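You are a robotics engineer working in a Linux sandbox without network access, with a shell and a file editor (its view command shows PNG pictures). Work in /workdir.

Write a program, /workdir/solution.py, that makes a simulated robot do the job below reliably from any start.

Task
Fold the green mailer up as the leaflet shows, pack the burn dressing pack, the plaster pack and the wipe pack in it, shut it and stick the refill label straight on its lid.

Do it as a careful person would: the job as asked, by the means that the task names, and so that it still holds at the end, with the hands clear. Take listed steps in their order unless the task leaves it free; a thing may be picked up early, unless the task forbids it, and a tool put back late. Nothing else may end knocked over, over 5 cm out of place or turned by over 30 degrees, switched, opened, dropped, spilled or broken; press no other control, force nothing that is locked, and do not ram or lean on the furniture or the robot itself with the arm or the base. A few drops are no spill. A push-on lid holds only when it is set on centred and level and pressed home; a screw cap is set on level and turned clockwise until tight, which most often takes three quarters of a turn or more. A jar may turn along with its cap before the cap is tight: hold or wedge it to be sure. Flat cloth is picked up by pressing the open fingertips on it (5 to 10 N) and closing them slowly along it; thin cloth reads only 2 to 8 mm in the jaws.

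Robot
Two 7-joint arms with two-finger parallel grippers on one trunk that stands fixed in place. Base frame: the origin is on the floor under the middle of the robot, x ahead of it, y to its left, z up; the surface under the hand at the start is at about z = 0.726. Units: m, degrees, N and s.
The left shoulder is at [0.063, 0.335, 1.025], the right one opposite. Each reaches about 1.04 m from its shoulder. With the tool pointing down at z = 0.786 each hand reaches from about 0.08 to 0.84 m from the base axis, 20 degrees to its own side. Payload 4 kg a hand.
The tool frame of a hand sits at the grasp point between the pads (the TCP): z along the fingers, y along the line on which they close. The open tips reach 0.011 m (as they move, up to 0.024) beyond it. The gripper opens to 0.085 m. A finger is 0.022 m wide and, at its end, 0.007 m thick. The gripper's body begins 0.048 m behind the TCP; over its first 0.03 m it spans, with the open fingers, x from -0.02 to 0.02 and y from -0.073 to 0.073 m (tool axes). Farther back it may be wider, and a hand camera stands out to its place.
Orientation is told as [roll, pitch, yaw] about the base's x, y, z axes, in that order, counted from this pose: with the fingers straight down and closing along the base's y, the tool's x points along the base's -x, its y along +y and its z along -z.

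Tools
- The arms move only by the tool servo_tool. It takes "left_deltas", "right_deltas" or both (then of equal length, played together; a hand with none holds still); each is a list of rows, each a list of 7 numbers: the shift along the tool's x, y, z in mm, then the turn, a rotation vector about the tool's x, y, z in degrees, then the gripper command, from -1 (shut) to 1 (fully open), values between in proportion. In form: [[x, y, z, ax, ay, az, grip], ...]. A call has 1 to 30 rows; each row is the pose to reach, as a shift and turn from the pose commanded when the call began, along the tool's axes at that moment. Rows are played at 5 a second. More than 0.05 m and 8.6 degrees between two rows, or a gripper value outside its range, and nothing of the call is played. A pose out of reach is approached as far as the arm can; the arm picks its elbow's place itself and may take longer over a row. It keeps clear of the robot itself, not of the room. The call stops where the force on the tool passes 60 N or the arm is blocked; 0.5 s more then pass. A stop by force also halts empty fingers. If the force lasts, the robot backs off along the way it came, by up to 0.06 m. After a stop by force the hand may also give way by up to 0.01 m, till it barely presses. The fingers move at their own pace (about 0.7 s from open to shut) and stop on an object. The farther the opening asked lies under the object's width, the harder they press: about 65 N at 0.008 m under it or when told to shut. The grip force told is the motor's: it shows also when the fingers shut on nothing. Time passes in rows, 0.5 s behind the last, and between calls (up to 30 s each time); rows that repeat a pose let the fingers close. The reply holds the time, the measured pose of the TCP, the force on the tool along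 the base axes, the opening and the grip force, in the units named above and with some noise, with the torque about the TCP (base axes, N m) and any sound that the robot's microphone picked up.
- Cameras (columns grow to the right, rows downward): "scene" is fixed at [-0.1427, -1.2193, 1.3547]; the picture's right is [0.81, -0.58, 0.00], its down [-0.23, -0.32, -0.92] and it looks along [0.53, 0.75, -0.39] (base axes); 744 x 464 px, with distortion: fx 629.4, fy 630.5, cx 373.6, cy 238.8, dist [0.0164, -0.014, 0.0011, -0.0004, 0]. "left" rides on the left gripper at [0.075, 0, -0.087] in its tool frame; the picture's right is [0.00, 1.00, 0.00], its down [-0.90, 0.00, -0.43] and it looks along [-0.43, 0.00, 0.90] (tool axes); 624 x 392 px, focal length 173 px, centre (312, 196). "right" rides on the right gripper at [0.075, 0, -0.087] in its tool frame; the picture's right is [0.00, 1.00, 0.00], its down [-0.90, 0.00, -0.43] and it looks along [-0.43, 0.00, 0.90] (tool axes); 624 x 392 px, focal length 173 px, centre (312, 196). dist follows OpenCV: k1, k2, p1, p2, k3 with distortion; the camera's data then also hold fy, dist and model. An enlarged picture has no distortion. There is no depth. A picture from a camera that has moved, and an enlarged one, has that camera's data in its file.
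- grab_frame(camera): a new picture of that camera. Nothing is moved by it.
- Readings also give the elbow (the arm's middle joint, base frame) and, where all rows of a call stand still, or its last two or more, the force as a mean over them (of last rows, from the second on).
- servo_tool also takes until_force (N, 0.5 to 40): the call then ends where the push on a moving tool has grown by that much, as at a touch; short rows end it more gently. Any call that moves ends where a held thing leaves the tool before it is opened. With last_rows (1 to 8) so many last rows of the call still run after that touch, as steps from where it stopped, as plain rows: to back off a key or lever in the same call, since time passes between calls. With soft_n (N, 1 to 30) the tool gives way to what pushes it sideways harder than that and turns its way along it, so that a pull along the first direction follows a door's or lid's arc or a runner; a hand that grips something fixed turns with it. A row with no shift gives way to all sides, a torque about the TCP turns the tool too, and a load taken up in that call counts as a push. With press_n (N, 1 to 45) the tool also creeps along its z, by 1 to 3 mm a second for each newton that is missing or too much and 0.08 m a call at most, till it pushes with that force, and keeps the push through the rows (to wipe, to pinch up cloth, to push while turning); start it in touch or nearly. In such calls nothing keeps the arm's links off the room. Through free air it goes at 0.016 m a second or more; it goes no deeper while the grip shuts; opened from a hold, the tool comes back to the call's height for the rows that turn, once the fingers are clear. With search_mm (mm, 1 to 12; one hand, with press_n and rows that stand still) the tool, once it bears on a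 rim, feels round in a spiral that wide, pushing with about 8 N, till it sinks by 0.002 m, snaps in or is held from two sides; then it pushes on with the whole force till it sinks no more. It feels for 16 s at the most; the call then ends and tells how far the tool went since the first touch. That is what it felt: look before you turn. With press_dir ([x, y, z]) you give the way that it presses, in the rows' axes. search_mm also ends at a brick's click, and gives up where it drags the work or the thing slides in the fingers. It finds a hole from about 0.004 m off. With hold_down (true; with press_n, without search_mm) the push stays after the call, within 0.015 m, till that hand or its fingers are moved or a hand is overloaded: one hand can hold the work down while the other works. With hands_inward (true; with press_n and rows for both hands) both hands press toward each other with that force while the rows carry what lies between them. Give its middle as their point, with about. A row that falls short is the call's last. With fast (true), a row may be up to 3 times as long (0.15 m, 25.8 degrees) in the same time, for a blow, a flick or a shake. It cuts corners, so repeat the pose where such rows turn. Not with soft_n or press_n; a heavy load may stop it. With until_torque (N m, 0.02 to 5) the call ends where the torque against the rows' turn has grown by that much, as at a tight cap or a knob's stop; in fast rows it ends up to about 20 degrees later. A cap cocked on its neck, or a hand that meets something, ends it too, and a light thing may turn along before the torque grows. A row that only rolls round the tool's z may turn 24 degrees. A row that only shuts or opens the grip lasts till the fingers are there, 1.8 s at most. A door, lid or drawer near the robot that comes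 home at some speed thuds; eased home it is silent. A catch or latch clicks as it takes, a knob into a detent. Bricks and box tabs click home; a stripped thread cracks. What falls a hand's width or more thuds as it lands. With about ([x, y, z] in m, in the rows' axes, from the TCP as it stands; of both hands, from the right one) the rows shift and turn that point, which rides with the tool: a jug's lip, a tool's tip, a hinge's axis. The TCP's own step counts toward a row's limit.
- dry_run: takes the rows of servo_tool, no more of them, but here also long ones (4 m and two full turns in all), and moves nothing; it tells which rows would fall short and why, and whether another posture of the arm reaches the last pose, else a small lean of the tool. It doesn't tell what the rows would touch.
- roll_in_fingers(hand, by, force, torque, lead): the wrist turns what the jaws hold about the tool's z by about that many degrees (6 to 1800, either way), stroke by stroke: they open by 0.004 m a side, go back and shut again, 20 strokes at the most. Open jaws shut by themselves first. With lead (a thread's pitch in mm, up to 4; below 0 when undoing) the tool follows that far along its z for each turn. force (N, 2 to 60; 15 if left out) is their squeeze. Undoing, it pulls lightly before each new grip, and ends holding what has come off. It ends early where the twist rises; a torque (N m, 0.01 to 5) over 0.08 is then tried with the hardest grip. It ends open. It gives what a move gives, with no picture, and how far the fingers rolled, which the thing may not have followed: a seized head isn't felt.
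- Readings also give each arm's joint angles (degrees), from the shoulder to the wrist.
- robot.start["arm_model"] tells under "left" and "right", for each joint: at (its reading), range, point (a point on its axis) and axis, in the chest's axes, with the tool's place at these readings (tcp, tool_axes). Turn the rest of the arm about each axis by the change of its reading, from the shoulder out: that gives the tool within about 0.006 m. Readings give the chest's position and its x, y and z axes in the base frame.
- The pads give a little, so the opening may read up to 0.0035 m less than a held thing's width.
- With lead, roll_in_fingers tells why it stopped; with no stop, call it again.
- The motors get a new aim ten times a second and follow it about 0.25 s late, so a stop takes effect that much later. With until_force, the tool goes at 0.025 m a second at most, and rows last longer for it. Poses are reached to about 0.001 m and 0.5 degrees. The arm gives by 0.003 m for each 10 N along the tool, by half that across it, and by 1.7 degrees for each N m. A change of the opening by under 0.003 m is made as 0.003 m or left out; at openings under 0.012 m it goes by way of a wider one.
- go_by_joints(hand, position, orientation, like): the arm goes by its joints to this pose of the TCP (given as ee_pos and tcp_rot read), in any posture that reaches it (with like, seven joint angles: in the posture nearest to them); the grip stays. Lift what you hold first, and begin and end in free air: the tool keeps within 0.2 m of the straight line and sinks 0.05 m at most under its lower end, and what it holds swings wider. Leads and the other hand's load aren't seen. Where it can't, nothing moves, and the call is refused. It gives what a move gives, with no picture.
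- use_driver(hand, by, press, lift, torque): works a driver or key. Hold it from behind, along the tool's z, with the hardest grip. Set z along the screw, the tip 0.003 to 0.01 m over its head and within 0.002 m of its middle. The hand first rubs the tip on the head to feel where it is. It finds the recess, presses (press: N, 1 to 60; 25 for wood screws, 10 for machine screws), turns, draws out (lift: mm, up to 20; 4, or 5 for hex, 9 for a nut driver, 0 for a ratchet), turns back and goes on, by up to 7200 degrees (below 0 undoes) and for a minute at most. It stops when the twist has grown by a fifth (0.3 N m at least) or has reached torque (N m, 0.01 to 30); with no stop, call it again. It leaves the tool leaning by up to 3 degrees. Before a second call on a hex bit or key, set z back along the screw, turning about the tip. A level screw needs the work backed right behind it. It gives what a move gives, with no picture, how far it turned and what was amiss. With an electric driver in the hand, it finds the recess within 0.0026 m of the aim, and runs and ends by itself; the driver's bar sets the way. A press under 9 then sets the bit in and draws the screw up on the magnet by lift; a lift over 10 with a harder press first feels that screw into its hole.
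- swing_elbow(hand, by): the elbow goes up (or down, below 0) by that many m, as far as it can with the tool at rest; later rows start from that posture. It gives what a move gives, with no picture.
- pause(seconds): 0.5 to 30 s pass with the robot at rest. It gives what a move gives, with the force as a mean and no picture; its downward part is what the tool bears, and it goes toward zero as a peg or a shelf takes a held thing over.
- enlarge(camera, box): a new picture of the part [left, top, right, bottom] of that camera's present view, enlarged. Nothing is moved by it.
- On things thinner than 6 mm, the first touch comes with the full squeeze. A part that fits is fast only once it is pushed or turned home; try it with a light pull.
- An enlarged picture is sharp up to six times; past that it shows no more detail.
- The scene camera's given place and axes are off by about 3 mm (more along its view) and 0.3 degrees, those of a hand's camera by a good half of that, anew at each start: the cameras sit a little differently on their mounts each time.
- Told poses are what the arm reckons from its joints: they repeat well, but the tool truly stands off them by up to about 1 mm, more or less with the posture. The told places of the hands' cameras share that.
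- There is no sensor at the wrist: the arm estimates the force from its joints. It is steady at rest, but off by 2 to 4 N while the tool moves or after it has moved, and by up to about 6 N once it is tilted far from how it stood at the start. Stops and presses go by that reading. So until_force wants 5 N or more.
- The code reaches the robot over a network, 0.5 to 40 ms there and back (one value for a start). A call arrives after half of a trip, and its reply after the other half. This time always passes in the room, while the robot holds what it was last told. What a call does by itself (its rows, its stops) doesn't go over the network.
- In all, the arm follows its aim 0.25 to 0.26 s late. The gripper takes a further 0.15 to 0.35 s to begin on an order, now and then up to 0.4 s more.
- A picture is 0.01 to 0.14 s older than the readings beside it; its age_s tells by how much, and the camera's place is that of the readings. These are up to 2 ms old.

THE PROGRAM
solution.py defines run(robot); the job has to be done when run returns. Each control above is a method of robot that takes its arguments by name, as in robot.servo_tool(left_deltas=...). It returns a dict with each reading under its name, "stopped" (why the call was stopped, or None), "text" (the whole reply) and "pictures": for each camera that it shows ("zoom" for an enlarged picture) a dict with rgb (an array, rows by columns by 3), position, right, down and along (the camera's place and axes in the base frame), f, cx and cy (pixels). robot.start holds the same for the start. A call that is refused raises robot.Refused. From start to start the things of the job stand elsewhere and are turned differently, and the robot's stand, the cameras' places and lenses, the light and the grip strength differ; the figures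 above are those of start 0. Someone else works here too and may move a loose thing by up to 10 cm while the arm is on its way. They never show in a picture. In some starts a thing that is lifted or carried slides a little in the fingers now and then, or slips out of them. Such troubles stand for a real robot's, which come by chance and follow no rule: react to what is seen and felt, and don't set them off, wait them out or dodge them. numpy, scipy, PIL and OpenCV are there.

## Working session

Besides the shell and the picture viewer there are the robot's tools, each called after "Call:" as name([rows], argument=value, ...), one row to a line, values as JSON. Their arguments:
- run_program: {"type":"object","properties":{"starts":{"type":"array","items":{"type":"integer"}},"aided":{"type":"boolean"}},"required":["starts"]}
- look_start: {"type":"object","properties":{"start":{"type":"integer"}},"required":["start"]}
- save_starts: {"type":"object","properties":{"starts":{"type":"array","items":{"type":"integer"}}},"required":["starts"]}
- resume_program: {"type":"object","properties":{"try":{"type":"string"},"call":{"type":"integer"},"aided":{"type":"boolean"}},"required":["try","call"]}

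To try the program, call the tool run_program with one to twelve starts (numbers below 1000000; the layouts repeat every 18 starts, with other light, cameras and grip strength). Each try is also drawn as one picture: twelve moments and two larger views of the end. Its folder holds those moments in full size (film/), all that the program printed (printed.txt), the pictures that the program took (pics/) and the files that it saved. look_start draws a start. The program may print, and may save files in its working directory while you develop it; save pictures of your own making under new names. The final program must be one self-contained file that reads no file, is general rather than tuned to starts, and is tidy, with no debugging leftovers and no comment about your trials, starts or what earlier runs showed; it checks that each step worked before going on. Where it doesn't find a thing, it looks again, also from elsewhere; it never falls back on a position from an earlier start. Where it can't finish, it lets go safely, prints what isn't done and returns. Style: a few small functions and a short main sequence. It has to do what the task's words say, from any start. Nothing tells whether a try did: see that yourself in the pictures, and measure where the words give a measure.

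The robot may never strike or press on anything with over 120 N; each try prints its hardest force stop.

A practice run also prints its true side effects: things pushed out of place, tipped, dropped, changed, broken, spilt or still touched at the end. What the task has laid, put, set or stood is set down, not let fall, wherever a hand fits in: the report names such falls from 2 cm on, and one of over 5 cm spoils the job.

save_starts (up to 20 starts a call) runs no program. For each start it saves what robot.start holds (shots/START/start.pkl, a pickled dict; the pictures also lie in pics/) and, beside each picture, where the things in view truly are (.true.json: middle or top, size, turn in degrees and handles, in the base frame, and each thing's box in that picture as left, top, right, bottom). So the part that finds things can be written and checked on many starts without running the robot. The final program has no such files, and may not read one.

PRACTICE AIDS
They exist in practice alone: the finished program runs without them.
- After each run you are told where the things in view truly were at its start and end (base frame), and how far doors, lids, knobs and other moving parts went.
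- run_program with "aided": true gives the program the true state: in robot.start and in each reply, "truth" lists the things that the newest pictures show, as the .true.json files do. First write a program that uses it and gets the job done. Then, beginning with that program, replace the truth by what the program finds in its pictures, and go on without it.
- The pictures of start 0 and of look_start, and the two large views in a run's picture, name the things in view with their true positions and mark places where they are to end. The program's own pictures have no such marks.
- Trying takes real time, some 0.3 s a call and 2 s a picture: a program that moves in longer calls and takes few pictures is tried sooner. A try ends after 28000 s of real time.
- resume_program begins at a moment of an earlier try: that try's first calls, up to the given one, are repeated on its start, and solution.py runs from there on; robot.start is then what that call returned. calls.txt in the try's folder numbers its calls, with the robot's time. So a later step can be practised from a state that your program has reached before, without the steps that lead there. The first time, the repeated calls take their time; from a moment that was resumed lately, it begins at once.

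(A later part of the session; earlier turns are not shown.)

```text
truly, at the start (base frame, m): green mailer middle [0.617, 0.078, 0.726], turned -88.0 degrees; burn dressing pack middle [0.692, -0.373, 0.737], turned 144.0 degrees; green mailer inside top [0.621, 0.078, 0.728], turned -88.0 degrees; plaster pack middle [0.741, -0.306, 0.737], turned 142.0 degrees; wipe pack middle [0.642, -0.442, 0.737], turned 146.0 degrees; refill label middle [0.638, 0.397, 0.8], turned -102.0 degrees; green mailer left front ear middle [0.519, 0.198, 0.726], turned to -0.0 degrees (shut 90.0, open 0.0); green mailer left outer wall middle [0.613, 0.211, 0.726], turned to 0.0 degrees (shut 90.0, open 0.0); green mailer left wall top middle [0.612, 0.249, 0.726], turned to 0.0 degrees (shut 90.0, open 0.0); green mailer front wall middle [0.522, 0.075, 0.726], turned to 0.0 degrees (shut 90.0, open 0.0); green mailer left inner wall middle [0.611, 0.286, 0.726], turned to 0.0 degrees (shut 90.0, open 0.0); green mailer right inner wall middle [0.624, -0.13, 0.726], turned to 0.0 degrees (shut 90.0, open 0.0); green mailer left back ear middle [0.708, 0.204, 0.726], turned to 0.0 degrees (shut 90.0, open 0.0); label feeder middle [0.674, 0.389, 0.762], turned -102.0 degrees; green mailer right front ear middle [0.527, -0.047, 0.726], turned to -0.0 degrees (shut 90.0, open 0.0); green mailer right wall top middle [0.623, -0.092, 0.726], turned to 0.0 degrees (shut 90.0, open 0.0)
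truly, at the end (base frame, m): refill label middle [0.63, -0.065, 0.795], turned -90.0 degrees; green mailer lid middle [0.629, -0.044, 0.793], turned to 91.5 degrees (shut 90.0, open 0.0); green mailer right wall top middle [0.628, -0.139, 0.795], turned to 91.4 degrees (shut 90.0, open 0.0); green mailer left wall top middle [0.628, 0.051, 0.795], turned to 91.2 degrees (shut 90.0, open 0.0); green mailer front wall middle [0.566, -0.044, 0.761], turned to 89.4 degrees (shut 90.0, open 0.0); green mailer tuck flap middle [0.57, -0.044, 0.76], turned to 88.1 degrees (shut 90.0, open 0.0); green mailer right lid wing middle [0.63, -0.132, 0.767], turned to 89.1 degrees (shut 90.0, open 0.0); green mailer back wall middle [0.689, -0.044, 0.761], turned to 90.7 degrees (shut 90.0, open 0.0); green mailer right inner wall middle [0.628, -0.136, 0.761], turned to 88.0 degrees (shut 90.0, open 0.0); green mailer left lid wing middle [0.629, 0.043, 0.767], turned to 89.1 degrees (shut 90.0, open 0.0); green mailer right outer wall middle [0.628, -0.143, 0.761], turned to 89.6 degrees (shut 90.0, open 0.0); green mailer left inner wall middle [0.628, 0.047, 0.761], turned to 88.2 degrees (shut 90.0, open 0.0); green mailer left outer wall middle [0.628, 0.054, 0.761], turned to 89.6 degrees (shut 90.0, open 0.0); label feeder middle [0.674, 0.389, 0.762], turned -102.0 degrees; refill tray middle [0.692, -0.373, 0.732], turned 144.0 degrees
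truly, parts that move: green mailer left front ear turns from 90 (shut) to 0 (open) degrees: -0 at the start, -14 to 172 on the way, 89.8 at the end; green mailer left outer wall turns from 90 (shut) to 0 (open) degrees: 0 at the start, -0.2 to 90.4 on the way, 89.6 at the end; green mailer left wall top turns from 90 (shut) to 0 (open) degrees: 0 at the start, -0.2 to 99.2 on the way, 91.2 at the end; green mailer front wall turns from 90 (shut) to 0 (open) degrees: 0 at the start, 0 to 141.7 on the way, 89.4 at the end; green mailer left inner wall turns from 90 (shut) to 0 (open) degrees: 0 at the start, -0.8 to 100.1 on the way, 88.2 at the end; green mailer right inner wall turns from 90 (shut) to 0 (open) degrees: 0 at the start, 0 to 99.5 on the way, 88 at the end; green mailer left back ear turns from 90 (shut) to 0 (open) degrees: 0 at the start, -16.1 to 121.7 on the way, 89.6 at the end; green mailer right front ear turns from 90 (shut) to 0 (open) degrees: -0 at the start, -14 to 172 on the way, 89.8 at the end

start 121: the program ran to its end; ended at 979 s after 466 calls; force stops 0; side effects: none; picture: runs/086_start121/film.png
truly, at the start (base frame, m): green mailer middle [0.588, 0.103, 0.733], turned -81.0 degrees; burn dressing pack middle [0.665, -0.332, 0.744], turned -10.0 degrees; green mailer inside top [0.592, 0.104, 0.735], turned -81.0 degrees; plaster pack middle [0.651, -0.414, 0.744], turned -12.0 degrees; wipe pack middle [0.68, -0.248, 0.744], turned -8.0 degrees; refill label middle [0.463, 0.404, 0.807], turned -78.0 degrees; green mailer front wall middle [0.493, 0.087, 0.733], turned to 0.0 degrees (shut 90.0, open 0.0); green mailer left front ear middle [0.474, 0.208, 0.733], turned to -0.0 degrees (shut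 90.0, open 0.0); green mailer right front ear middle [0.514, -0.033, 0.733], turned to -0.0 degrees (shut 90.0, open 0.0); green mailer left outer wall middle [0.566, 0.234, 0.733], turned to 0.0 degrees (shut 90.0, open 0.0); green mailer left wall top middle [0.56, 0.271, 0.733], turned to 0.0 degrees (shut 90.0, open 0.0); refill tray middle [0.665, -0.332, 0.739], turned -10.0 degrees; green mailer right inner wall middle [0.622, -0.102, 0.733], turned to 0.0 degrees (shut 90.0, open 0.0); green mailer right outer wall middle [0.609, -0.028, 0.733], turned to 0.0 degrees (shut 90.0, open 0.0); green mailer left inner wall middle [0.554, 0.308, 0.733], turned to 0.0 degrees (shut 90.0, open 0.0); green mailer right wall top middle [0.615, -0.066, 0.733], turned to 0.0 degrees (shut 90.0, open 0.0)
truly, at the end (base frame, m): refill label middle [0.632, -0.018, 0.802], turned -90.0 degrees; green mailer lid middle [0.632, 0.002, 0.8], turned to 91.5 degrees (shut 90.0, open 0.0); green mailer right wall top middle [0.631, -0.093, 0.802], turned to 88.6 degrees (shut 90.0, open 0.0); green mailer left wall top middle [0.632, 0.098, 0.802], turned to 90.3 degrees (shut 90.0, open 0.0); green mailer front wall middle [0.57, 0.003, 0.767], turned to 89.4 degrees (shut 90.0, open 0.0); green mailer tuck flap middle [0.573, 0.003, 0.766], turned to 88.1 degrees (shut 90.0, open 0.0); green mailer right lid wing middle [0.632, -0.085, 0.774], turned to 89.1 degrees (shut 90.0, open 0.0); green mailer right inner wall middle [0.631, -0.089, 0.768], turned to 90.8 degrees (shut 90.0, open 0.0); green mailer back wall middle [0.693, 0.002, 0.768], turned to 90.7 degrees (shut 90.0, open 0.0); green mailer left lid wing middle [0.633, 0.09, 0.774], turned to 89.1 degrees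 (shut 90.0, open 0.0); green mailer right outer wall middle [0.631, -0.096, 0.768], turned to 89.6 degrees (shut 90.0, open 0.0); green mailer left inner wall middle [0.632, 0.094, 0.768], turned to 89.1 degrees (shut 90.0, open 0.0); green mailer left outer wall middle [0.632, 0.101, 0.768], turned to 89.6 degrees (shut 90.0, open 0.0); label feeder middle [0.499, 0.411, 0.769], turned -78.0 degrees; refill tray middle [0.665, -0.332, 0.739], turned -10.0 degrees; mailer leaflet middle [1.01, 0.152, 0.864], turned -83.0 degrees
truly, parts that move: green mailer front wall turns from 90 (shut) to 0 (open) degrees: 0 at the start, 0 to 139.7 on the way, 89.4 at the end; green mailer left front ear turns from 90 (shut) to 0 (open) degrees: -0 at the start, -9.8 to 171.5 on the way, 89.8 at the end; green mailer right front ear turns from 90 (shut) to 0 (open) degrees: -0 at the start, -9.8 to 172 on the way, 89.8 at the end; green mailer left outer wall turns from 90 (shut) to 0 (open) degrees: 0 at the start, 0 to 90.4 on the way, 89.6 at the end; green mailer left wall top turns from 90 (shut) to 0 (open) degrees: 0 at the start, 0 to 99 on the way, 90.3 at the end; green mailer right inner wall turns from 90 (shut) to 0 (open) degrees: 0 at the start, 0 to 107.5 on the way, 90.8 at the end; green mailer right outer wall turns from 90 (shut) to 0 (open) degrees: 0 at the start, -1.7 to 90.4 on the way, 89.6 at the end; green mailer left inner wall turns from 90 (shut) to 0 (open) degrees: 0 at the start, 0 to 106.3 on the way, 89.1 at the end
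Trying to pack the wipe pack: the hold slipped.

start 122: the program ran to its end; ended at 1014 s after 445 calls; force stops 0; side effects: none; picture: runs/086_start122/film.png
truly, at the start (base frame, m): green mailer middle [0.652, 0.229, 0.726], turned 149.0 degrees; burn dressing pack middle [0.695, -0.226, 0.737], turned -80.0 degrees; green mailer inside top [0.65, 0.226, 0.728], turned 149.0 degrees; plaster pack middle [0.613, -0.241, 0.737], turned -82.0 degrees; wipe pack middle [0.779, -0.212, 0.737], turned -78.0 degrees; refill label middle [0.598, 0.521, 0.8], turned -70.0 degrees; green mailer right front ear middle [0.596, 0.373, 0.726], turned to -0.0 degrees (shut 90.0, open 0.0); green mailer right outer wall middle [0.538, 0.298, 0.726], turned to 0.0 degrees (shut 90.0, open 0.0); green mailer right wall top middle [0.506, 0.317, 0.726], turned to 0.0 degrees (shut 90.0, open 0.0); green mailer right inner wall middle [0.474, 0.337, 0.726], turned to 0.0 degrees (shut 90.0, open 0.0); green mailer front wall middle [0.702, 0.311, 0.726], turned to 0.0 degrees (shut 90.0, open 0.0); green mailer right back ear middle [0.498, 0.211, 0.726], turned to 0.0 degrees (shut 90.0, open 0.0); label feeder middle [0.633, 0.534, 0.762], turned -70.0 degrees; green mailer back wall middle [0.603, 0.147, 0.726], turned to -0.0 degrees (shut 90.0, open 0.0); green mailer tuck flap middle [0.507, -0.012, 0.726], turned to -0.0 degrees (shut 90.0, open 0.0); green mailer right lid wing middle [0.457, 0.124, 0.726], turned to 0.0 degrees (shut 90.0, open 0.0)
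truly, at the end (base frame, m): refill label middle [0.635, 0.016, 0.795], turned -91.0 degrees; green mailer lid middle [0.634, 0.034, 0.793], turned to 91.5 degrees (shut 90.0, open 0.0); green mailer right wall top middle [0.633, -0.061, 0.795], turned to 90.5 degrees (shut 90.0, open 0.0); green mailer left wall top middle [0.634, 0.129, 0.795], turned to 90.2 degrees (shut 90.0, open 0.0); green mailer front wall middle [0.572, 0.034, 0.761], turned to 89.4 degrees (shut 90.0, open 0.0); green mailer tuck flap middle [0.575, 0.034, 0.76], turned to 88.1 degrees (shut 90.0, open 0.0); green mailer right lid wing middle [0.635, -0.054, 0.767], turned to 89.1 degrees (shut 90.0, open 0.0); green mailer back wall middle [0.695, 0.034, 0.761], turned to 90.7 degrees (shut 90.0, open 0.0); green mailer right inner wall middle [0.633, -0.058, 0.761], turned to 88.9 degrees (shut 90.0, open 0.0); green mailer left lid wing middle [0.635, 0.121, 0.767], turned to 89.1 degrees (shut 90.0, open 0.0); green mailer right outer wall middle [0.633, -0.065, 0.761], turned to 89.6 degrees (shut 90.0, open 0.0); green mailer left inner wall middle [0.634, 0.125, 0.761], turned to 89.2 degrees (shut 90.0, open 0.0); green mailer left outer wall middle [0.634, 0.132, 0.761], turned to 89.6 degrees (shut 90.0, open 0.0); refill tray middle [0.695, -0.226, 0.732], turned -80.0 degrees; label feeder middle [0.633, 0.534, 0.762], turned -70.0 degrees; mailer leaflet middle [0.996, 0.185, 0.858], turned -83.0 degrees
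truly, parts that move: green mailer right front ear turns from 90 (shut) to 0 (open) degrees: -0 at the start, -9.4 to 171.2 on the way, 89.6 at the end; green mailer right outer wall turns from 90 (shut) to 0 (open) degrees: 0 at the start, 0 to 90.4 on the way, 89.6 at the end; green mailer right wall top turns from 90 (shut) to 0 (open) degrees: 0 at the start, 0 to 99.1 on the way, 90.5 at the end; green mailer right inner wall turns from 90 (shut) to 0 (open) degrees: 0 at the start, 0 to 100.6 on the way, 88.9 at the end; green mailer front wall turns from 90 (shut) to 0 (open) degrees: 0 at the start, 0 to 139.5 on the way, 89.4 at the end; green mailer right back ear turns from 90 (shut) to 0 (open) degrees: 0 at the start, -34.9 to 118.4 on the way, 89.6 at the end; green mailer back wall turns from 90 (shut) to 0 (open) degrees: -0 at the start, -0.3 to 148.8 on the way, 90.7 at the end; green mailer tuck flap turns from 90 (shut) to 0 (open) degrees: -0 at the start, -0.1 to 117.2 on the way, 88.1 at the end

start 127: the program ran to its end; ended at 996 s after 467 calls; force stops 0; side effects: none; picture: runs/086_start127/film.png
truly, at the start (base frame, m): green mailer middle [0.69, -0.058, 0.73], turned 60.0 degrees; burn dressing pack middle [0.617, -0.412, 0.74], turned 53.0 degrees; green mailer inside top [0.687, -0.056, 0.731], turned 60.0 degrees; plaster pack middle [0.683, -0.462, 0.74], turned 51.0 degrees; wipe pack middle [0.549, -0.361, 0.74], turned 55.0 degrees; refill label middle [0.673, 0.366, 0.803], turned -69.0 degrees; green mailer right lid wing middle [0.582, 0.136, 0.73], turned to 0.0 degrees (shut 90.0, open 0.0); green mailer lid middle [0.526, 0.038, 0.73], turned to 0.0 degrees (shut 90.0, open 0.0);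 green mailer tuck flap middle [0.447, 0.084, 0.73], turned to -0.0 degrees (shut 90.0, open 0.0); green mailer back wall middle [0.607, -0.01, 0.73], turned to -0.0 degrees (shut 90.0, open 0.0); green mailer right back ear middle [0.67, 0.095, 0.73], turned to 0.0 degrees (shut 90.0, open 0.0); green mailer left lid wing middle [0.469, -0.059, 0.73], turned to 0.0 degrees (shut 90.0, open 0.0); green mailer left back ear middle [0.547, -0.116, 0.73], turned to 0.0 degrees (shut 90.0, open 0.0); refill tray middle [0.617, -0.412, 0.735], turned 53.0 degrees; green mailer right outer wall middle [0.757, 0.057, 0.73], turned to 0.0 degrees (shut 90.0, open 0.0); green mailer left inner wall middle [0.585, -0.238, 0.73], turned to 0.0 degrees (shut 90.0, open 0.0)
truly, at the end (base frame, m): refill label middle [0.633, -0.061, 0.798], turned -88.0 degrees; green mailer lid middle [0.633, -0.041, 0.797], turned to 91.5 degrees (shut 90.0, open 0.0); green mailer right wall top middle [0.632, -0.136, 0.799], turned to 91.5 degrees (shut 90.0, open 0.0); green mailer left wall top middle [0.631, 0.054, 0.799], turned to 90.1 degrees (shut 90.0, open 0.0); green mailer front wall middle [0.57, -0.042, 0.764], turned to 89.5 degrees (shut 90.0, open 0.0); green mailer tuck flap middle [0.573, -0.042, 0.763], turned to 88.1 degrees (shut 90.0, open 0.0); green mailer right lid wing middle [0.634, -0.129, 0.771], turned to 89.1 degrees (shut 90.0, open 0.0); green mailer right inner wall middle [0.632, -0.133, 0.765], turned to 87.9 degrees (shut 90.0, open 0.0); green mailer back wall middle [0.693, -0.041, 0.765], turned to 90.7 degrees (shut 90.0, open 0.0); green mailer left lid wing middle [0.633, 0.046, 0.771], turned to 89.1 degrees (shut 90.0, open 0.0); green mailer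 right outer wall middle [0.632, -0.14, 0.765], turned to 89.6 degrees (shut 90.0, open 0.0); green mailer left inner wall middle [0.631, 0.05, 0.765], turned to 89.3 degrees (shut 90.0, open 0.0); green mailer left outer wall middle [0.631, 0.057, 0.765], turned to 89.6 degrees (shut 90.0, open 0.0); label feeder middle [0.708, 0.379, 0.766], turned -69.0 degrees; refill tray middle [0.617, -0.412, 0.735], turned 53.0 degrees; mailer leaflet middle [1.025, -0.04, 0.861], turned -95.0 degrees
truly, parts that move: green mailer right lid wing turns from 90 (shut) to 0 (open) degrees: 0 at the start, -0.5 to 89.2 on the way, 89.1 at the end; green mailer lid turns from 90 (shut) to 0 (open) degrees: 0 at the start, -1.4 to 91.5 on the way, 91.5 at the end; green mailer tuck flap turns from 90 (shut) to 0 (open) degrees: -0 at the start, -0 to 116.7 on the way, 88.1 at the end; green mailer back wall turns from 90 (shut) to 0 (open) degrees: -0 at the start, -0 to 148.4 on the way, 90.7 at the end; green mailer right back ear turns from 90 (shut) to 0 (open) degrees: 0 at the start, -34.9 to 118.7 on the way, 89.6 at the end; green mailer left lid wing turns from 90 (shut) to 0 (open) degrees: 0 at the start, -0.1 to 91 on the way, 89.1 at the end; green mailer left back ear turns from 90 (shut) to 0 (open) degrees: 0 at the start, -13.8 to 121.2 on the way, 89.7 at the end; green mailer right outer wall turns from 90 (shut) to 0 (open) degrees: 0 at the start, -0.1 to 90.5 on the way, 89.6 at the end
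Trying to fold the front wall: go_by_joints was refused: it found no way there; nothing moved.
Trying to pack the plaster pack: go_by_joints was refused: it found no way there; nothing moved.
```

View /workdir/runs/086_start113/film.png

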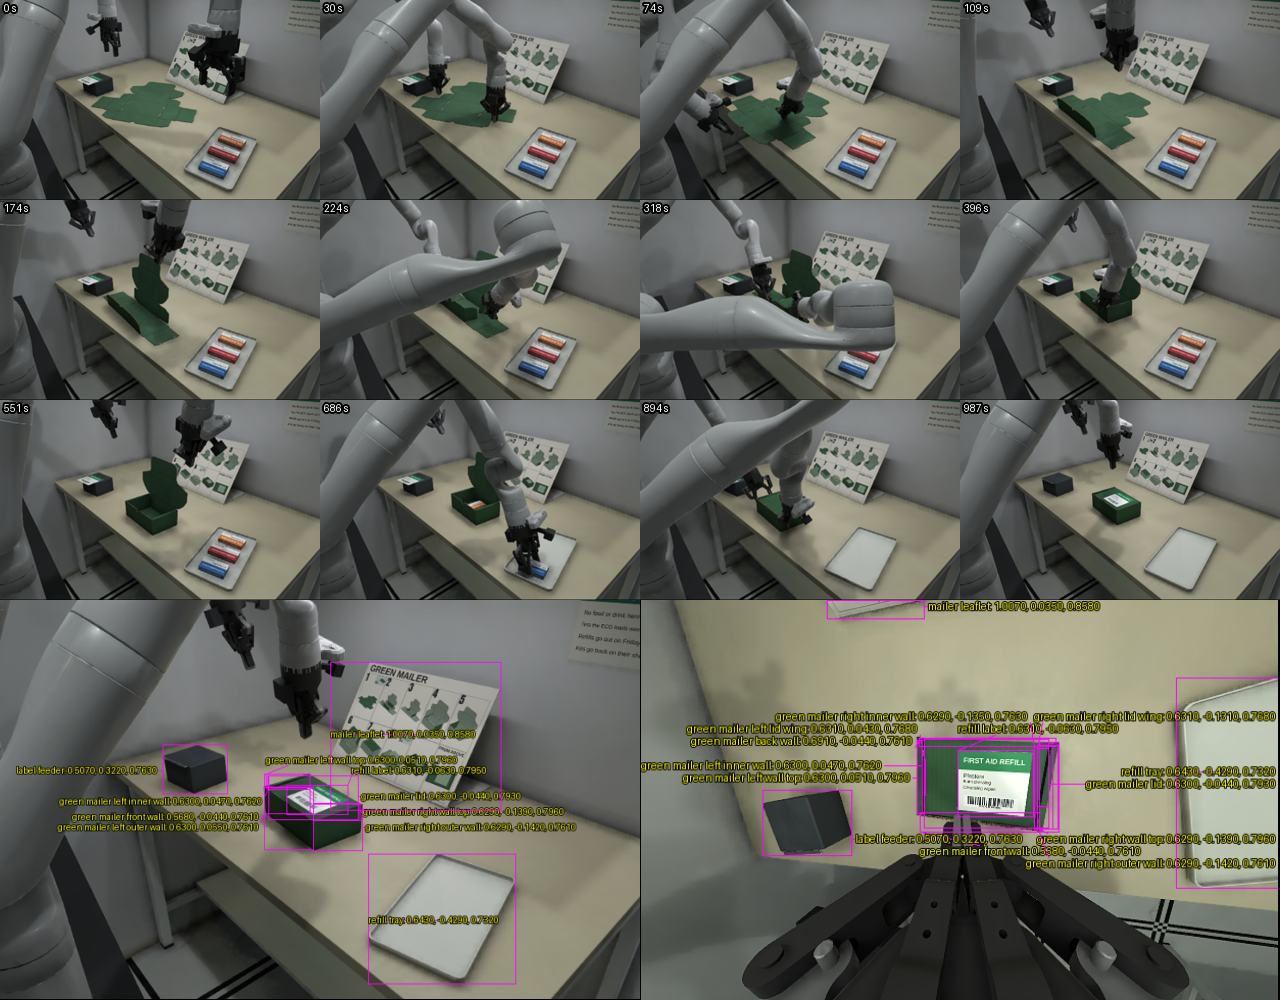

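```bash
cd /workdir && cp solution.py dev/clean_v2.py
cat src/z_main.py src/e_fold.py
```

```text
# ---------------------------------------------------------------- the job

def side_steps(side):
    hand = HANDS[side]
    return [(f"fold the {hand} ears in", fold_ears, side),
            (f"raise the {hand} wall", raise_side, side),
            (f"roll the {hand} wall in", roll_side, side)]


STEPS = [("fold the front wall", fold_front), ("fold the back wall", fold_back),
         *side_steps(RIGHT), *side_steps(LEFT),
         ("pack the burn dressing pack", put_in, 0), ("pack the plaster pack", put_in, 1),
         ("pack the wipe pack", put_in, 2), ("fold the lid's wings", fold_wings),
         ("fold the tuck flap", fold_tuck), ("shut the lid", shut_lid),
         ("lay the label on the lid", lay_label), ("press the label on", press_label)]


def attempt(rig, bench, box, name, step, *arguments):
    """Does a step. After a mishap it lets go, looks how things stand and begins the step again."""
    for rig.retries in range(5):
        try:
            if rig.retries:
                stand_back(rig, np.clip(box["y"], -200, 200))
                look(rig, box)
            return step(rig, bench, box, *arguments)
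        except Trouble as trouble:
            print(f"Trying to {name}: {trouble}.")
            rig.let_go()
    raise Trouble("a step keeps failing")


def run(robot):
    rig, to_do = Rig(robot), list(STEPS)
    try:
        bench, box = survey(rig)
        while to_do:
            attempt(rig, bench, box, *to_do[0])
            to_do.pop(0)
    except Trouble as trouble:
        print(f"Stopped, as {trouble}. Not done:", ", ".join(name for name, *_ in to_do))


# ---------------------------------------------------------------- folding the mailer

HOLD = Pose((-62, 45, 42), lean(-90, 30))


def aloft(axes, gap=0):
    """A pose beside the mailer and higher than its open lid."""
    return Pose((-20, 230, 310), axes, gap)


def square(box, *creases, angle=90):
    """Notes that these creases now keep their angle."""
    box.update(dict.fromkeys(creases, angle), fixed=box["fixed"].union(creases))


def hold_front(rig, box, side):
    """Pinches the front wall and stands it upright, which holds the whole mailer."""
    way = [aloft(lean(-90, 20, 15), 60), HOLD.opened(60).backed(80)]
    rig.prepare(box, side, way + [HOLD])
    rig.move(box, {side: way})
    rig.pinch(box, {side: HOLD}, 60, 40, aside=(-60 * heading(box["front"])[0], 0, 0))


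def leave_front(rig, box, side):
    rig.release([side], 50, 60)
    rig.move(box, {side: [aloft(lean(-90, 20, 15))]})


def press_down(rig, box, side, way, force):
    """Takes a hand along a way and leaves it pressing down at the end."""
    rig.prepare(box, side, way)
    rig.move(box, {side: way})
    rig.move(box, {side: way[-1:] * 6}, press_n=force, hold_down=True,
             press_dir=(-way[-1].mirrored(side).axes[2]).tolist())
    check(rig.aim[side].tip[2] - box["z"] > way[-1].tip[2] - 10, "the pressing finger slid off")


def fold_front(rig, bench, box):
    """One hand presses on the base; the other comes up under the overhanging front wall."""
    slide_blank(rig, bench, box)
    lifter = RIGHT if box["y"] > 0 else LEFT
    ramp, pressing = lean(0, 0, 35), lean(-90, 30)

    def under_edge(angle, depth):
        edge = vec(-62, 30, 0) + rot("y", angle) @ (-68, 0, 0)
        return Pose(edge + ramp @ (-11, 0, depth), ramp)

    def on_face(angle, near):
        return pushing("front", (-119, 30), lean(0, 0, near), front=angle)

    press = Pose((43, 50, CARD + 1 + tip_extent(pressing, vec(0, 0, 1))), pressing)
    down = [aloft(lean(-90, 20, 15)), press.moved(0, 0, 40), press.moved(0, 0, 9), press]
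    come = [aloft(lean(0, 0, 10)), Pose((-100, 60, 130), lean(0, 0, 15)),
            Pose((-155, 30, 40), ramp), Pose((-155, 30, -25), ramp)]
    fold = ([under_edge(-4, 18)] + [under_edge(a, 18 - a / 8) for a in range(0, 56, 5)]
            + [on_face(a, np.interp(a, (60, 110), (35, 15))) for a in range(62, 147, 7)])
    leave = [on_face(a, 15) for a in range(140, 60, -10)] + [Pose((-115, 30, 55), lean(0, 0, 15))]
    rig.prepare(box, lifter, come + fold + leave + come[1::-1])
    press_down(rig, box, -lifter, down, 42)
    rig.move(box, {lifter: come})
    rig.move(box, {lifter: fold}, step=8)
    rig.wait(10)
    rig.move(box, {lifter: leave}, step=12)
    rig.move(box, {lifter: come[1::-1], -lifter: [press.moved(0, 0, 90), down[0]]})
    look(rig, box, front=78)
    check(box["front"] > 60, "the front wall does not stand")
    square(box, "front", angle=min(box["front"] - 2, 84))


def fold_back(rig, bench, box):
    """The left hand tips the blank up; the right takes a back ear and creases the wall by it."""
    def offered(pose, back):
        pose = pose.turned(rot("x", np.interp(back, (0, 55), (15, 0))), (0, -200, 0))
        turn = rot("z", box["yaw"] + np.interp(back, (0, 90), (26, 0)))
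        return pose.turned(turn).moved(np.interp(back, (0, 90), (5, 35)), 0, 0)

    def on_ear(back, ear=0):
        return offered(pinching("left_back_ear", (104, 126), rot("y", 90) @ lean(-90, 65),
                                back=back, left_back_ear=ear), back)

    fold = [on_ear(a, np.interp(a, (120, 150), (0, -35)))
            for a in np.linspace(box.setdefault("back", 0), 150, 16)]
    come = [fold[0].opened(45).backed(60).moved(*shift) for shift in ((-80, 0, 200), (0, 0, 40))]
    ease = [on_ear(*angles) for angles in ((140, -20), (130, 0), (120, 10), (105, 5), (92, 0))]
    leave = [ease[-1].backed(90), aloft(lean(-90, 30, 10))]
    hold_front(rig, box, LEFT)
    rig.prepare(box, RIGHT, come + fold + ease + leave)
    rig.move(box, {RIGHT: come})
    rig.move(box, {LEFT: [offered(HOLD.mirrored(), 0).mirrored()]}, turn=3)
    rig.pinch(box, {RIGHT: fold[0]}, 45, 45)
    leave_front(rig, box, LEFT)
    rig.move(box, {RIGHT: fold}, turn=5)
    rig.wait(10)
    rig.move(box, {RIGHT: ease}, turn=5)
    rig.release([RIGHT], 40, 55)
    rig.move(box, {RIGHT: leave})
    box.update(x=box["x"] + 35, yaw=0)
    look(rig, box, back=85)
    check(box["back"] > 65, "the back wall does not stand")


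def carry(rig, box, side, place):
    """Slides the mailer, held by its front wall, to another place."""
    box.update(place)
    rig.move(box, {side: [HOLD]}, step=12, turn=3)


def fold_ears(rig, bench, box, side):
    """Sweeps both ears of a side far inward with a fingertip, so that they spring back square."""
    def front(angle):
        return pushing("left_front_ear", (-98, 140), lean(-90, 10 - angle / 16),
                       front=90, left_front_ear=angle)

    def back(angle):
        axes = lean(np.interp(angle, (30, 140), (0, 80)), np.interp(angle, (55, 165), (45, 5)),
                    np.interp(angle, (0, 50, 165), (-10, 5, 24)))
        return pushing("left_back_ear", (82, 140), axes, left_back_ear=angle,
                       back=np.interp(angle, (0, 30, 90, 165), (88, 92, 86, 80)))

    sweep = [*range(0, 166, 15), *[165] * 12, 150, 120, 90, 70]
    come = [aloft(lean(-90, 10, 10)), front(0).moved(-25, 0, 70)]
    fold = ([front(0).moved(-25, 0, 0)] + [front(a) for a in sweep] + [front(70).moved(0, 10, 70)]
            + [back(0).moved(*shift) for shift in ((0, 70, 50), (35, 45, 10), (35, 0, 0))]
            + [back(a) for a in sweep] + [back(70).moved(-20, 60, 60)])
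    leave = [aloft(lean(0, 25, 15))]
    hold_front(rig, box, -side)
    carry(rig, box, -side, bench.place_for_side(side))
    rig.prepare(box, side, come + fold + leave)
    rig.move(box, {side: come})
    rig.move(box, {side: fold}, step=13)
    rig.move(box, {side: leave})
    leave_front(rig, box, -side)
    ears = {f"{HANDS[side]}_{wall}_ear": 90 for wall in ("front", "back")}
    look(rig, box, **ears)
    check(all(box[ear] > 25 for ear in ears), "an ear still stands out")
    square(box, *ears)


def across(out, near=15):
    """Tool axes with the jaws across a side wall, leaning clear of the lid."""
    return rot("x", -out) @ lean(0, 0, near)


def raise_side(rig, bench, box, side):
    """One hand tips the mailer up; the other takes the end of the side wall and creases it."""
    pivot, tilt = (200, 12) if side == RIGHT else (100, 18)

    def tipped(pose, outer):
        return pose.turned(rot("x", tilt * max(1 - outer / 35, 0)), (0, -pivot, 0))

    def on_wall(outer, bend=0):
        return tipped(pinching("left_inner", (-12, 222), across(90), left_outer=outer,
                               left_top=bend / 2, left_inner=bend / 2), outer)

    crease, rig.clicks = HANDS[side] + "_outer", 0
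    angles = np.maximum((0, 9, 18, 27, 35, 45, 55, 65, 75, 85, 92, 95), box.setdefault(crease, 0))
    fold = [on_wall(a, min(a / 7, 5, 95 - a)) for a in angles]
    come = [aloft(across(45)), fold[0].opened(45).backed(45).moved(0, 0, 40)]
    hold = [tipped(HOLD.mirrored(), a).mirrored() for a in angles]
    ease = [on_wall(a) for a in (85, 75, 65, 58)]
    leave = [aloft(across(25))]
    hold_front(rig, box, -side)
    rig.prepare(box, side, come + fold + ease + leave)
    rig.move(box, {side: come})
    rig.move(box, {-side: hold[:1]}, turn=4)
    rig.pinch(box, {side: fold[0]}, 45, 35)
    rig.move(box, {side: fold, -side: hold}, turn=5)
    rig.wait(4)
    rig.move(box, {side: ease}, turn=5)
    rig.release([side], 40, 40)
    rig.move(box, {side: leave})
    leave_front(rig, box, -side)
    look(rig, box, **{crease: 48})
    check(box[crease] > 30, "the side wall does not stand")


def stand_back_wall(rig, box, side):
    """Pushes the back wall upright by the tuck flap, so that the side wall can pass its ear."""
    axes = lean(-90, 50)
    behind = 95 + 200 * heading(box["back"])[0]
    come = [aloft(lean(-90, 40, 10)), Pose((behind, 140, 250), axes), Pose((behind, 60, 195), axes)]
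    push = [Pose((u, 60, 203), axes) for u in (45, 50, 55, 60, 65, 75)]
    leave = [Pose((75, 140, 250), axes), come[0]]
    rig.prepare(box, side, come + push + leave)
    rig.move(box, {side: come})
    rig.move(box, {side: push}, step=10)
    rig.move(box, {side: leave})


def roll_side(rig, bench, box, side):
    """Open jaws roll the inner wall over the ears and squeeze it in; the palm presses it home."""
    def jaw(v, h, out, gap, near=15):
        middle = vec(1.7 * near - 37.5, v, h) + across(out)[:, 1] * gap / 2
        return Pose(middle, across(out, near), gap)

    hand = HANDS[side]
    end = vec(-12, 98, 0) + vec(0, *heading(box[hand + "_outer"])) * 144
    come = [aloft(across(45), 30), Pose(end + (0, 35, 30), across(45), 30),
            Pose(np.maximum(end + (0, 35, -40), (-12, 0, 30)), across(50), 30)]
    roll = [jaw(*row) for row in (
        (150, 36, 66, 64), (125, 37, 66, 64), (101, 37, 62, 64), (101, 37, 62, 54),
        (101, 37, 62, 44), *[(101, 37, 62, 32)] * 8, *[(101, 37, 62, 46)] * 4, (100, 36, 45, 52),
        *[(100, 35, 32, 64)] * 3, (100, 35, 14, 52), (100, 25, 13, 42), (100, 20, 11, 33))]
    squeeze = [jaw(*row, 23) for row in (
        (100, 13, 0, 36), (103, 13, -7, 36), *[(103, 15, -7, 12)] * 10)]
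    seat = [jaw(99.5, h, 0, 8.5, 23) for h in (17, 17, -5, -5, -5, -5, 17)]
    leave = [seat[0].opened(24).moved(0, 0, 85), aloft(across(0))]
    box.setdefault(hand + "_inner", 0)
    hold_front(rig, box, -side)
    if side == RIGHT:
        stand_back_wall(rig, box, side)
    rig.prepare(box, side, come + roll + squeeze + seat + leave)
    rig.move(box, {side: come})
    rig.move(box, {side: roll}, step=7, turn=4)
    for gap in (8.5, 9.2, 8.5, 9.6):
        rig.move(box, {side: squeeze + [seat[0].opened(gap)] * 5}, step=7, turn=4)
        rig.move(box, {side: [pose.opened(gap) for pose in seat]}, step=3)
        if rig.clicks:
            break
    rig.move(box, {side: [pose.opened(24) for pose in seat * 2]}, step=3)
    rig.move(box, {side: leave}, step=20)
    leave_front(rig, box, -side)
    check(rig.clicks, "the side wall's tabs did not click home")
    square(box, "front", hand + "_outer", hand + "_top", hand + "_inner")
    look(rig, box, back=89)


def centre_box(rig, bench, box, x=630):
    """Between the open fingers of both hands the box slides to where they can work on it."""
    def beside(v, h):
        return Pose((-8, v, h), lean(90, 22, 18), 56)

    place = bench.place_for_box(x)
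    come = [aloft(lean(90, 22, 18)), beside(165, 130), beside(135, 80), beside(130, 35)]
    for _ in range(3):
        if apart(box, place) < 25 and abs(box["yaw"]) < 6:
            return
        for side in sorted(HANDS, key=lambda side: -side * (box["y"] - place["y"])):
            rig.approach(side, [pose.placed(frame, side) for frame, way in (
                (box, come), ({**box, **place}, come[::-1])) for pose in way], box["y"])
        rig.move(box, dict.fromkeys(HANDS, come))
        rig.move(box, dict.fromkeys(HANDS, [beside(106, 35)]), step=6)
        box.update(place)
        rig.move(box, dict.fromkeys(HANDS, [beside(106, 35)] * 2), step=12, turn=3)
        rig.move(box, dict.fromkeys(HANDS, come[::-1]))
        look(rig, box)
    raise Trouble("the box does not come along")
```

```bash
cd /workdir && cat src/b_motion.py && cat dev/hook.py && cat dev/res.py
```

```text
# ---------------------------------------------------------------- moving

class Arm:
    """One arm's kinematics, for many postures at a time."""

    def __init__(self, start, side):
        model, chest = start["arm_model"][HANDS[side]], vec(*start["chest position"])
        self.side = side
        self.zero, self.limits = vec(*model["at"]), vec(*model["range"])
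        self.points, self.axes = (chest + model["point"]) * 1000, vec(*model["axis"])
        self.tcp, self.tool = (chest + model["tcp"]) * 1000, vec(*model["tool_axes"]).T

    def follow(self, postures, pose, rounds=2):
        """Takes postures to a pose by the least turn of the joints, as the servo does."""
        for _ in range(rounds):
            turn, shift, points, axes = np.tile(np.eye(3), (len(postures), 1, 1)), 0, [], []
            for point, axis, angle in zip(self.points, self.axes, (postures - self.zero).T):
                points.append(turn @ point + shift)
                axes.append(turn @ axis)
                turn = turn @ Rotation.from_rotvec(np.outer(angle, axis), degrees=True).as_matrix()
                shift = points[-1] - turn @ point
            tcp, points, axes = turn @ self.tcp + shift, np.stack(points, 1), np.stack(axes, 1)
            effect = np.concatenate([np.cross(axes, tcp[:, None] - points) / 1000, axes], 2)
            twist = Rotation.from_matrix(pose.axes @ (turn @ self.tool).swapaxes(1, 2))
            miss = np.hstack([(pose.tcp() - tcp) / 1000, twist.as_rotvec()])
            gram = effect.swapaxes(1, 2) @ effect + 1e-4 * np.eye(6)
            step = np.degrees(effect @ np.linalg.solve(gram, miss[..., None]))[..., 0]
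            postures = postures + step / np.maximum(1, abs(step).max(1, keepdims=True) / 25)
        return postures, points[:, 3], np.linalg.norm(miss, axis=1) * 1000

    def postures(self, pose):
        """Postures that reach a pose, with the elbow swung about and the wrist bent either way."""
        upper, fore, hand = np.linalg.norm(np.diff([*self.points[1:6:2], self.tcp], axis=0), axis=1)
        reach = (pose.tcp() - hand * pose.axes[:, 2] - self.points[1]) * (1, self.side, 1)
        span = np.linalg.norm(reach)
        bend = np.degrees(np.arccos(np.clip((span**2 - upper**2 - fore**2) / 2 / upper / fore, -1, 1)))
        slope = azimuth((reach[2], np.hypot(*reach[:2]))) - azimuth((upper, 0) + fore * heading(bend))
        swings = Rotation.from_rotvec(np.outer(range(-81, 82, 3), reach / span), degrees=True)
        shoulders = swings * Rotation.from_euler("ZY", (azimuth(reach), slope), degrees=True)
        wrists = (shoulders * Rotation.from_euler("y", bend, degrees=True)).inv()
        wrists = wrists * Rotation.from_matrix(pose.mirrored(self.side).axes @ rot("z", 180))
        found = np.c_[shoulders.as_euler("ZYZ", degrees=True) * (-1, 1, 1), [bend] * len(swings),
                      wrists.as_euler("ZYZ", degrees=True)]
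        return wrap(np.r_[found, found * (1, 1, 1, 1, 1, -1, 1) + (0, 0, 0, 0, 180, 0, 180)])

    def rehearse(self, path, now, elbow_room):
        """The posture to begin a path in that keeps farthest from all limits, and its margin."""
        first = postures = self.follow(self.postures(path[0]), path[0])[0]
        margins = 30
        for row in fill_in({0: [path[0], *path]}, 20, 6)[0]:
            postures, elbow, miss = self.follow(postures, row)
            spare = np.minimum(postures - self.limits[:, 0], self.limits[:, 1] - postures)
            margins = np.minimum(margins, [
                spare.min(1), 6 + abs(postures[:, 5]), elbow_room(elbow) / 4, postures[:, 3] - 12,
                np.where(miss < 30, 99, -99)])
        margin = -5 * np.log(np.exp(-margins / 5).sum(0))
        best = np.argmax(margin - 0.02 * np.linalg.norm(first - now, axis=1))
        return first[best], margin[best]


def fill_in(paths, step, turn=8):
    """Cuts paths of equal length into rows that are short enough, in step with each other."""
    rows = {side: [] for side in paths}
    for legs in zip(*(zip(path, path[1:]) for path in paths.values())):
        count = int(np.ceil(max(
            max(np.linalg.norm(b.tip - a.tip) / step, 1,
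                np.degrees(Rotation.from_matrix(a.axes.T @ b.axes).magnitude()) / turn)
            for a, b in legs) - 1e-6))
        for side, (a, b) in zip(paths, legs):
            rows[side] += [a.toward(b, (k + 1) / count) for k in range(count)]
    return rows


class Rig:
    """The robot, with the poses last asked of its hands and what they hold."""

    def __init__(self, robot):
        self.robot, self.reply = robot, robot.start
        self.arms = {side: Arm(robot.start, side) for side in HANDS}
        self.aim = {side: self.measured(side, self.gap(side)) for side in HANDS}
        self.holding, self.tints, self.clicks, self.retries = {}, {}, 0, 0
        self.table_z, self.width = 726, {LEFT: 500, RIGHT: 750}

    def call(self, control, **arguments):
        try:
            self.reply = {**self.reply, **getattr(self.robot, control)(**arguments)}
        except self.robot.Refused as refusal:
            raise Refusal(f"{control} was refused: {refusal}") from None
        self.clicks += self.reply["text"].count("click")
        return self.reply

    def reading(self, side, name):
        return np.array(self.reply[f"{HANDS[side]}_{name}"], float)

    def gap(self, side):
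        return float(self.reading(side, "finger_gap")) * 1000

    def holds(self, side):
        return self.gap(side) > self.holding[side] and self.reading(side, "grasp_force") > 0.7

    def measured(self, side, gap):
        axes = rot("xyz", self.reading(side, "tcp_rot")) @ DOWN
        return Pose(self.reading(side, "ee_pos") * 1000, axes, gap).backed(-overreach(gap))

    def wait(self, seconds):
        self.call("pause", seconds=seconds)

    def play(self, rows, **options):
        """One servo call. Gives the number of rows that are dealt with."""
        def delta(aim, pose):
            turn = Rotation.from_matrix(aim.axes.T @ pose.axes).as_rotvec(degrees=True)
            shift = (pose.tcp() - aim.tcp()) @ aim.axes
            return vec(*shift, *turn, np.clip(pose.gap / 42.5 - 1, -1, 1)).round(4).tolist()

        for side, poses in rows.items():
            options[HANDS[side] + "_deltas"] = [delta(self.aim[side], pose) for pose in poses]
        reply = self.call("servo_tool", **options)
        stopped, short = reply["stopped"], "out of reach" in reply["text"]
        for side, poses in rows.items():
            astray = stopped or short or "press_n" in options
            self.aim[side] = self.measured(side, poses[-1].gap) if astray else poses[-1]
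        check(all(map(self.holds, self.holding)), "the hold slipped")
        if stopped and "left the tool" in reply["text"]:
            return max(int(re.search(r"stopped in row (\d+)", reply["text"])[1]) - 2, 0)
        check(not stopped, f"a move stopped: {stopped}")
        for side, poses in rows.items():
            check(not short or np.linalg.norm(self.aim[side].tip - poses[-1].tip) < 10,
                  "a pose is out of reach")
        return len(poses)

    def follow(self, paths, step=35, turn=8, **options):
        """Moves hands through poses of the base frame; paths maps a side to its poses."""
        count = max(map(len, paths.values()))
        paths = {side: path + path[-1:] * (count - len(path)) for side, path in paths.items()}
        while all(paths.values()):
            rows = fill_in({side: [self.aim[side], *paths[side]] for side in paths}, step, turn)
            done = self.play({side: rows[side][:30] for side in rows}, **options)
            paths = {side: rows[side][done:] for side in rows}

    def move(self, frame, paths, **options):
        """Moves hands through poses of a thing's frame."""
        self.follow({side: [pose.placed(frame, side) for pose in path]
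                     for side, path in paths.items()}, **options)

    def jaws(self, side, gap):
        """Sets the opening in one step, with the TCP at rest."""
        aim = self.aim[side]
        self.play({side: [aim.backed(overreach(aim.gap) - overreach(gap)).opened(gap)] * 3})

    def feel(self, side, depth):
        """Lowers shut fingers till they touch, and gives the height of what they touched."""
        try:
            self.follow({side: [self.aim[side].moved(0, 0, -depth)]}, step=2, until_force=7)
        except Trouble:
            touch = self.aim[side]
            return touch.tip[2] - tip_extent(touch.axes, vec(0, 0, 1))
        raise Trouble("the fingers touched nothing")

    def prepare(self, frame, side, path):
        self.approach(side, [pose.placed(frame, side) for pose in path], frame["y"])

    def rehearse(self, side, path, work_y):
        def elbow_room(elbow):
            return np.min([self.width[side] - side * elbow[:, 1] - 50,
                           side * (elbow[:, 1] - 0.6 * work_y) - 30,
                           elbow[:, 2] - self.table_z - 120], 0)

        return self.arms[side].rehearse(path, self.reading(side, "joint angles"), elbow_room)

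    def approach(self, side, path, work_y=0):
        """Goes to where a path begins; where there is no straight way, by a stop on its own side."""
        try:
            self.swing(side, path, work_y)
        except Refusal:
            self.swing(side, [Pose((480, 330 * side, self.table_z + 400), lean(0, 0, 15))], work_y)
            self.swing(side, path, work_y)

    def swing(self, side, path, work_y):
        """Goes to the first pose of a path, in a posture from which the rest can be followed."""
        first, (posture, _) = path[0].opened(self.aim[side].gap), self.rehearse(side, path, work_y)
        self.call("go_by_joints", hand=HANDS[side], position=(first.tcp() / 1000).tolist(),
                  orientation=Rotation.from_matrix(first.axes @ DOWN).as_euler(
                      "xyz", degrees=True).tolist(), like=posture.tolist())
        self.aim[side] = self.measured(side, first.gap) if self.reply["stopped"] else first
        check(not self.reply["stopped"], "the arm was stopped on its way")

    def pinch(self, frame, grips, gap, distance, aside=(0, 0, 0)):
        """Comes onto card along the fingers and shuts the jaws; grips maps a side to a pose."""
        wide = {side: pose.opened(gap).moved(*aside) for side, pose in grips.items()}
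        self.move(frame, {side: [wide[side].backed(distance)] for side in grips})
        self.move(frame, {side: [wide[side]] for side in grips}, until_force=10)
        self.move(frame, {side: [wide[side].toward(pose, 0.5)] + [pose] * 4
                          for side, pose in grips.items()})
        for side in grips:
            check(1.5 < self.gap(side) < 5, "the jaws missed the card")
        self.holding.update(dict.fromkeys(grips, 1.5))

    def release(self, sides, gap, distance):
        """Opens the jaws and backs off along the fingers."""
        for side in sides:
            self.holding.pop(side, None)
        self.follow({side: [self.aim[side].opened(gap)] * 4 for side in sides})
        self.follow({side: [self.aim[side].backed(distance)] for side in sides}, step=15)

    def let_go(self):
        """Sets down whatever is held and lifts both hands clear of the work."""
        held, self.holding = [side for side in self.holding if self.holds(side)], {}
        for side in held:
            with contextlib.suppress(Trouble):
                self.feel(side, self.aim[side].tip[2] - self.table_z)
        for side in HANDS:
            if self.aim[side].tip[2] < self.table_z + 280:
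                with contextlib.suppress(Trouble):
                    self.release([side], min(self.gap(side) + 20, 85) * (self.gap(side) > 0.2), 60)
                with contextlib.suppress(Trouble):
                    rise = self.table_z + 310 - self.aim[side].tip[2]
                    self.follow({side: [self.aim[side].moved(0, 0, rise)]}, step=20)




# ======== DEV HOOK
import inspect, pickle, time, traceback, builtins
_log = open("log.txt", "w")
def log(*a): _log.write(" ".join(str(x) for x in a) + "\n"); _log.flush()
def _short(n):
    n = n.replace("green mailer ", "")
    return {"front wall": "F", "back wall": "B", "lid": "lid", "tuck flap": "tuck"}.get(n, "".join(w[0] for w in n.split()))
def _i(a): return str(np.round(a).astype(int).tolist()).replace(" ", "")
class Spy:
    def __init__(s, robot):
        s.r, s.start, s.Refused, s.n, s.T, s.scene, s.pics = robot, robot.start, robot.Refused, 0, {}, None, []
        s.take(robot.start)
    def take(s, r):
        s.live = {t["name"]: t for t in r.get("truth", [])}; s.T.update(s.live)
        if "scene" in r.get("pictures", {}): s.scene = r["pictures"]["scene"]
    def frame(s, name="green mailer"):
        t = s.T[name]; return dict(x=t["centre"][0] * 1000, y=t["centre"][1] * 1000, z=t["foot_top_z"][0] * 1000, yaw=wrap(t["yaw"] + 90))
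    def __getattr__(s, name):
        def f(**kw):
            st = [x for x in inspect.stack(0)[1:] if x.function not in ("call", "play", "follow", "move", "wait", "<dictcomp>", "<listcomp>")]
            who = "/".join(f"{x.function}" for x in st[1::-1]) + f":{st[0].lineno}"
            s.n += 1
            try: r = getattr(s.r, name)(**kw)
            except s.Refused as e: log(s.n, who, "REFUSED", e); raise
            s.take(r)
            if name in ("grab_frame", "enlarge"):
                if kw["camera"] != "scene":
                    p = dict(list(r["pictures"].values())[0]); p["rgb"] = cv2.imencode(".png", p["rgb"])[1]
                    pickle.dump(dict(n=s.n, who=[x.function for x in st[:5]], name=name, cam=kw["camera"], pic=p, T=dict(s.T), live=list(s.live)), open("pics.pkl", "ab"))
                return r
            o = f"{s.n} {who} t{r['time']:.0f}"
            if "z0" not in s.__dict__ and "green mailer" in s.T: s.z0 = s.frame()["z"]
            B = dict(s.frame(), z=s.z0) if "green mailer" in s.T else dict(x=0, y=0, z=0, yaw=0)
            for h in ("left", "right"):
                if h + "_deltas" in kw or kw.get("hand") == h:
                    R = rot("xyz", r[h + "_tcp_rot"]) @ DOWN; g = r[h + "_finger_gap"] * 1000
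                    o += f" {h[0].upper()}{_i(to_frame(B, vec(*r[h + '_ee_pos']) * 1000 + R[:, 2] * overreach(g)))}F{_i(r[h + '_force'])}g{g:.1f}/{r[h + '_grasp_force']:.0f}"
                    if name == "go_by_joints" or "out of reach" in r["text"]: o += " q" + _i(r[h + "_joint angles"])
            if "green mailer" in s.live: o += f" box{_i([B['x'], B['y'], B['yaw'], s.T['green mailer']['tilt']])}"
            now = {n: round(t["now"]) for n, t in s.T.items() if "now" in t}; old = s.__dict__.get("now", {}); s.now = now
            o += " " + " ".join(f"{_short(n)}={v}" for n, v in sorted(now.items()) if v != old.get(n, 0))
            for n, t in s.live.items():
                if n.endswith(("pack", "label", "feeder", "tray")):
                    k = _i([*vec(*t["centre"]) * 1000, t["yaw"], t["tilt"]])
                    if s.__dict__.setdefault("seen", {}).setdefault(n, k) != k: o += f" {n.split()[-2 + (not n.endswith('pack'))]}{k}"; s.seen[n] = k
            extra = [l for l in r["text"].split("\n") if not l.startswith(("stops so far", "time", "left_", "right_", "chest", "left joints", "right joints"))]
            log(o, *([">>", " ".join(extra)[:200]] if extra and name == "servo_tool" or r["stopped"] else []))
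            return r
        return f
    def refresh(s):
        for c in ("left", "right", "scene"): s.n += 1; s.take(s.r.grab_frame(camera=c))
    def snap(s, P, k=3.0):
        if s.scene is None: s.refresh()
        c = s.scene; d = vec(*P) / 1000 - c["position"]; z = d @ c["along"]; u, v = c["cx"] + c["f"] * (d @ c["right"]) / z, c["cy"] + c["f"] * (d @ c["down"]) / z
        Hh, W = c["rgb"].shape[:2]; w, h = W / k / 2, Hh / k / 2; u = min(max(u, w), W - w); v = min(max(v, h), Hh - h)
        s.n += 1; s.take(s.r.enlarge(camera="scene", box=[int(round(x)) for x in (u - w, v - h, u + w, v + h)]))
_look = look
TN = dict(front="front wall", back="back wall", lid="lid", tuck="tuck flap", **{f"{h}_{a}": f"{h} {b}" for h in ("left", "right") for a, b in (("front_ear", "front ear"), ("back_ear", "back ear"), ("outer", "outer wall"), ("top", "wall top"), ("inner", "inner wall"), ("wing", "lid wing"))})
def truebox(): return dict(spy.frame(), z=spy.frame()["z"] - .5, **{k: spy.T.get("green mailer " + n, {}).get("now", 0) for k, n in TN.items()})
def look(rig, box, **creases):
    t0 = time.process_time(); _look(rig, box, **creases)
    if not spy.T: return log("  LOOK", _i([box["x"], box["y"], box["yaw"]]), " ".join(f"{k}={box[k]:.0f}" for k in creases))
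    t = truebox()
    log("  LOOK err", np.round([wrap(box[k] - t[k]) for k in ("x", "y", "z", "yaw")], 1).tolist(), " ".join(f"{k}={box[k]:.0f}/{t[k]:.0f}" for k in creases), f"{time.process_time() - t0:.0f}s")
def _wrap(name, step):
    def f(rig, bench, box, *a):
        log("==", name, "after call", spy.n); pickle.dump((name, spy.n, bench.__dict__, dict(box), rig.table_z), open("state.pkl", "ab")); return step(rig, bench, box, *a)
    return f
STEPS = [(n, _wrap(n, f), *a) for n, f, *a in STEPS]
def print(*a): log("!!", *a); builtins.print(*[str(x)[:110] for x in a])
_run = globals().get("run")
def run(robot):
    global spy
    spy = Spy(robot)
    try: (globals().get("test") or _run)(spy)
    except Exception: log(traceback.format_exc()); builtins.print("EXC", traceback.format_exc().splitlines()[-1])
def SNAP(rig, f, k=5): spy.snap(origin(f) + (0, 0, 15), k)
_ml = measure_label
def measure_label(rig, side, expected, *a):
    f = _ml(rig, side, expected, *a); log("  LABEL", np.round(to_frame(expected, origin(f)), 1), round(f["yaw"] - expected["yaw"], 1)); return f
"""res.py RUN 'step name part' -> writes dev/x1.py that resumes at that step; prints the call number"""
import sys,pickle,glob
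d=sorted(glob.glob(f'/workdir/runs/{int(sys.argv[1]):03d}_*'))[int(sys.argv[3]) if len(sys.argv)>3 else 0]; f=open(d+'/state.pkl','rb')
while 1:
    s=pickle.load(f)
    if sys.argv[2] in s[0]: break
pickle.dump(s,open('/workdir/dev/state.pkl','wb'))
import base64,zlib
open('/workdir/dev/x1.py','w').write(f'''
import base64, zlib
_S = pickle.loads(zlib.decompress(base64.b64decode({base64.b64encode(zlib.compress(pickle.dumps(s)))!r})))
def survey(rig):
    spy.n = _S[1]; bench = Bench.__new__(Bench); bench.__dict__.update(_S[2]); rig.table_z = _S[4]; rig.width[LEFT] = bench.left_end
    return bench, dict(_S[3])
STEPS = STEPS[[x[0] for x in STEPS].index(_S[0]):]
''')
print(d.split('/')[-1],s[0],'call',s[1])
```

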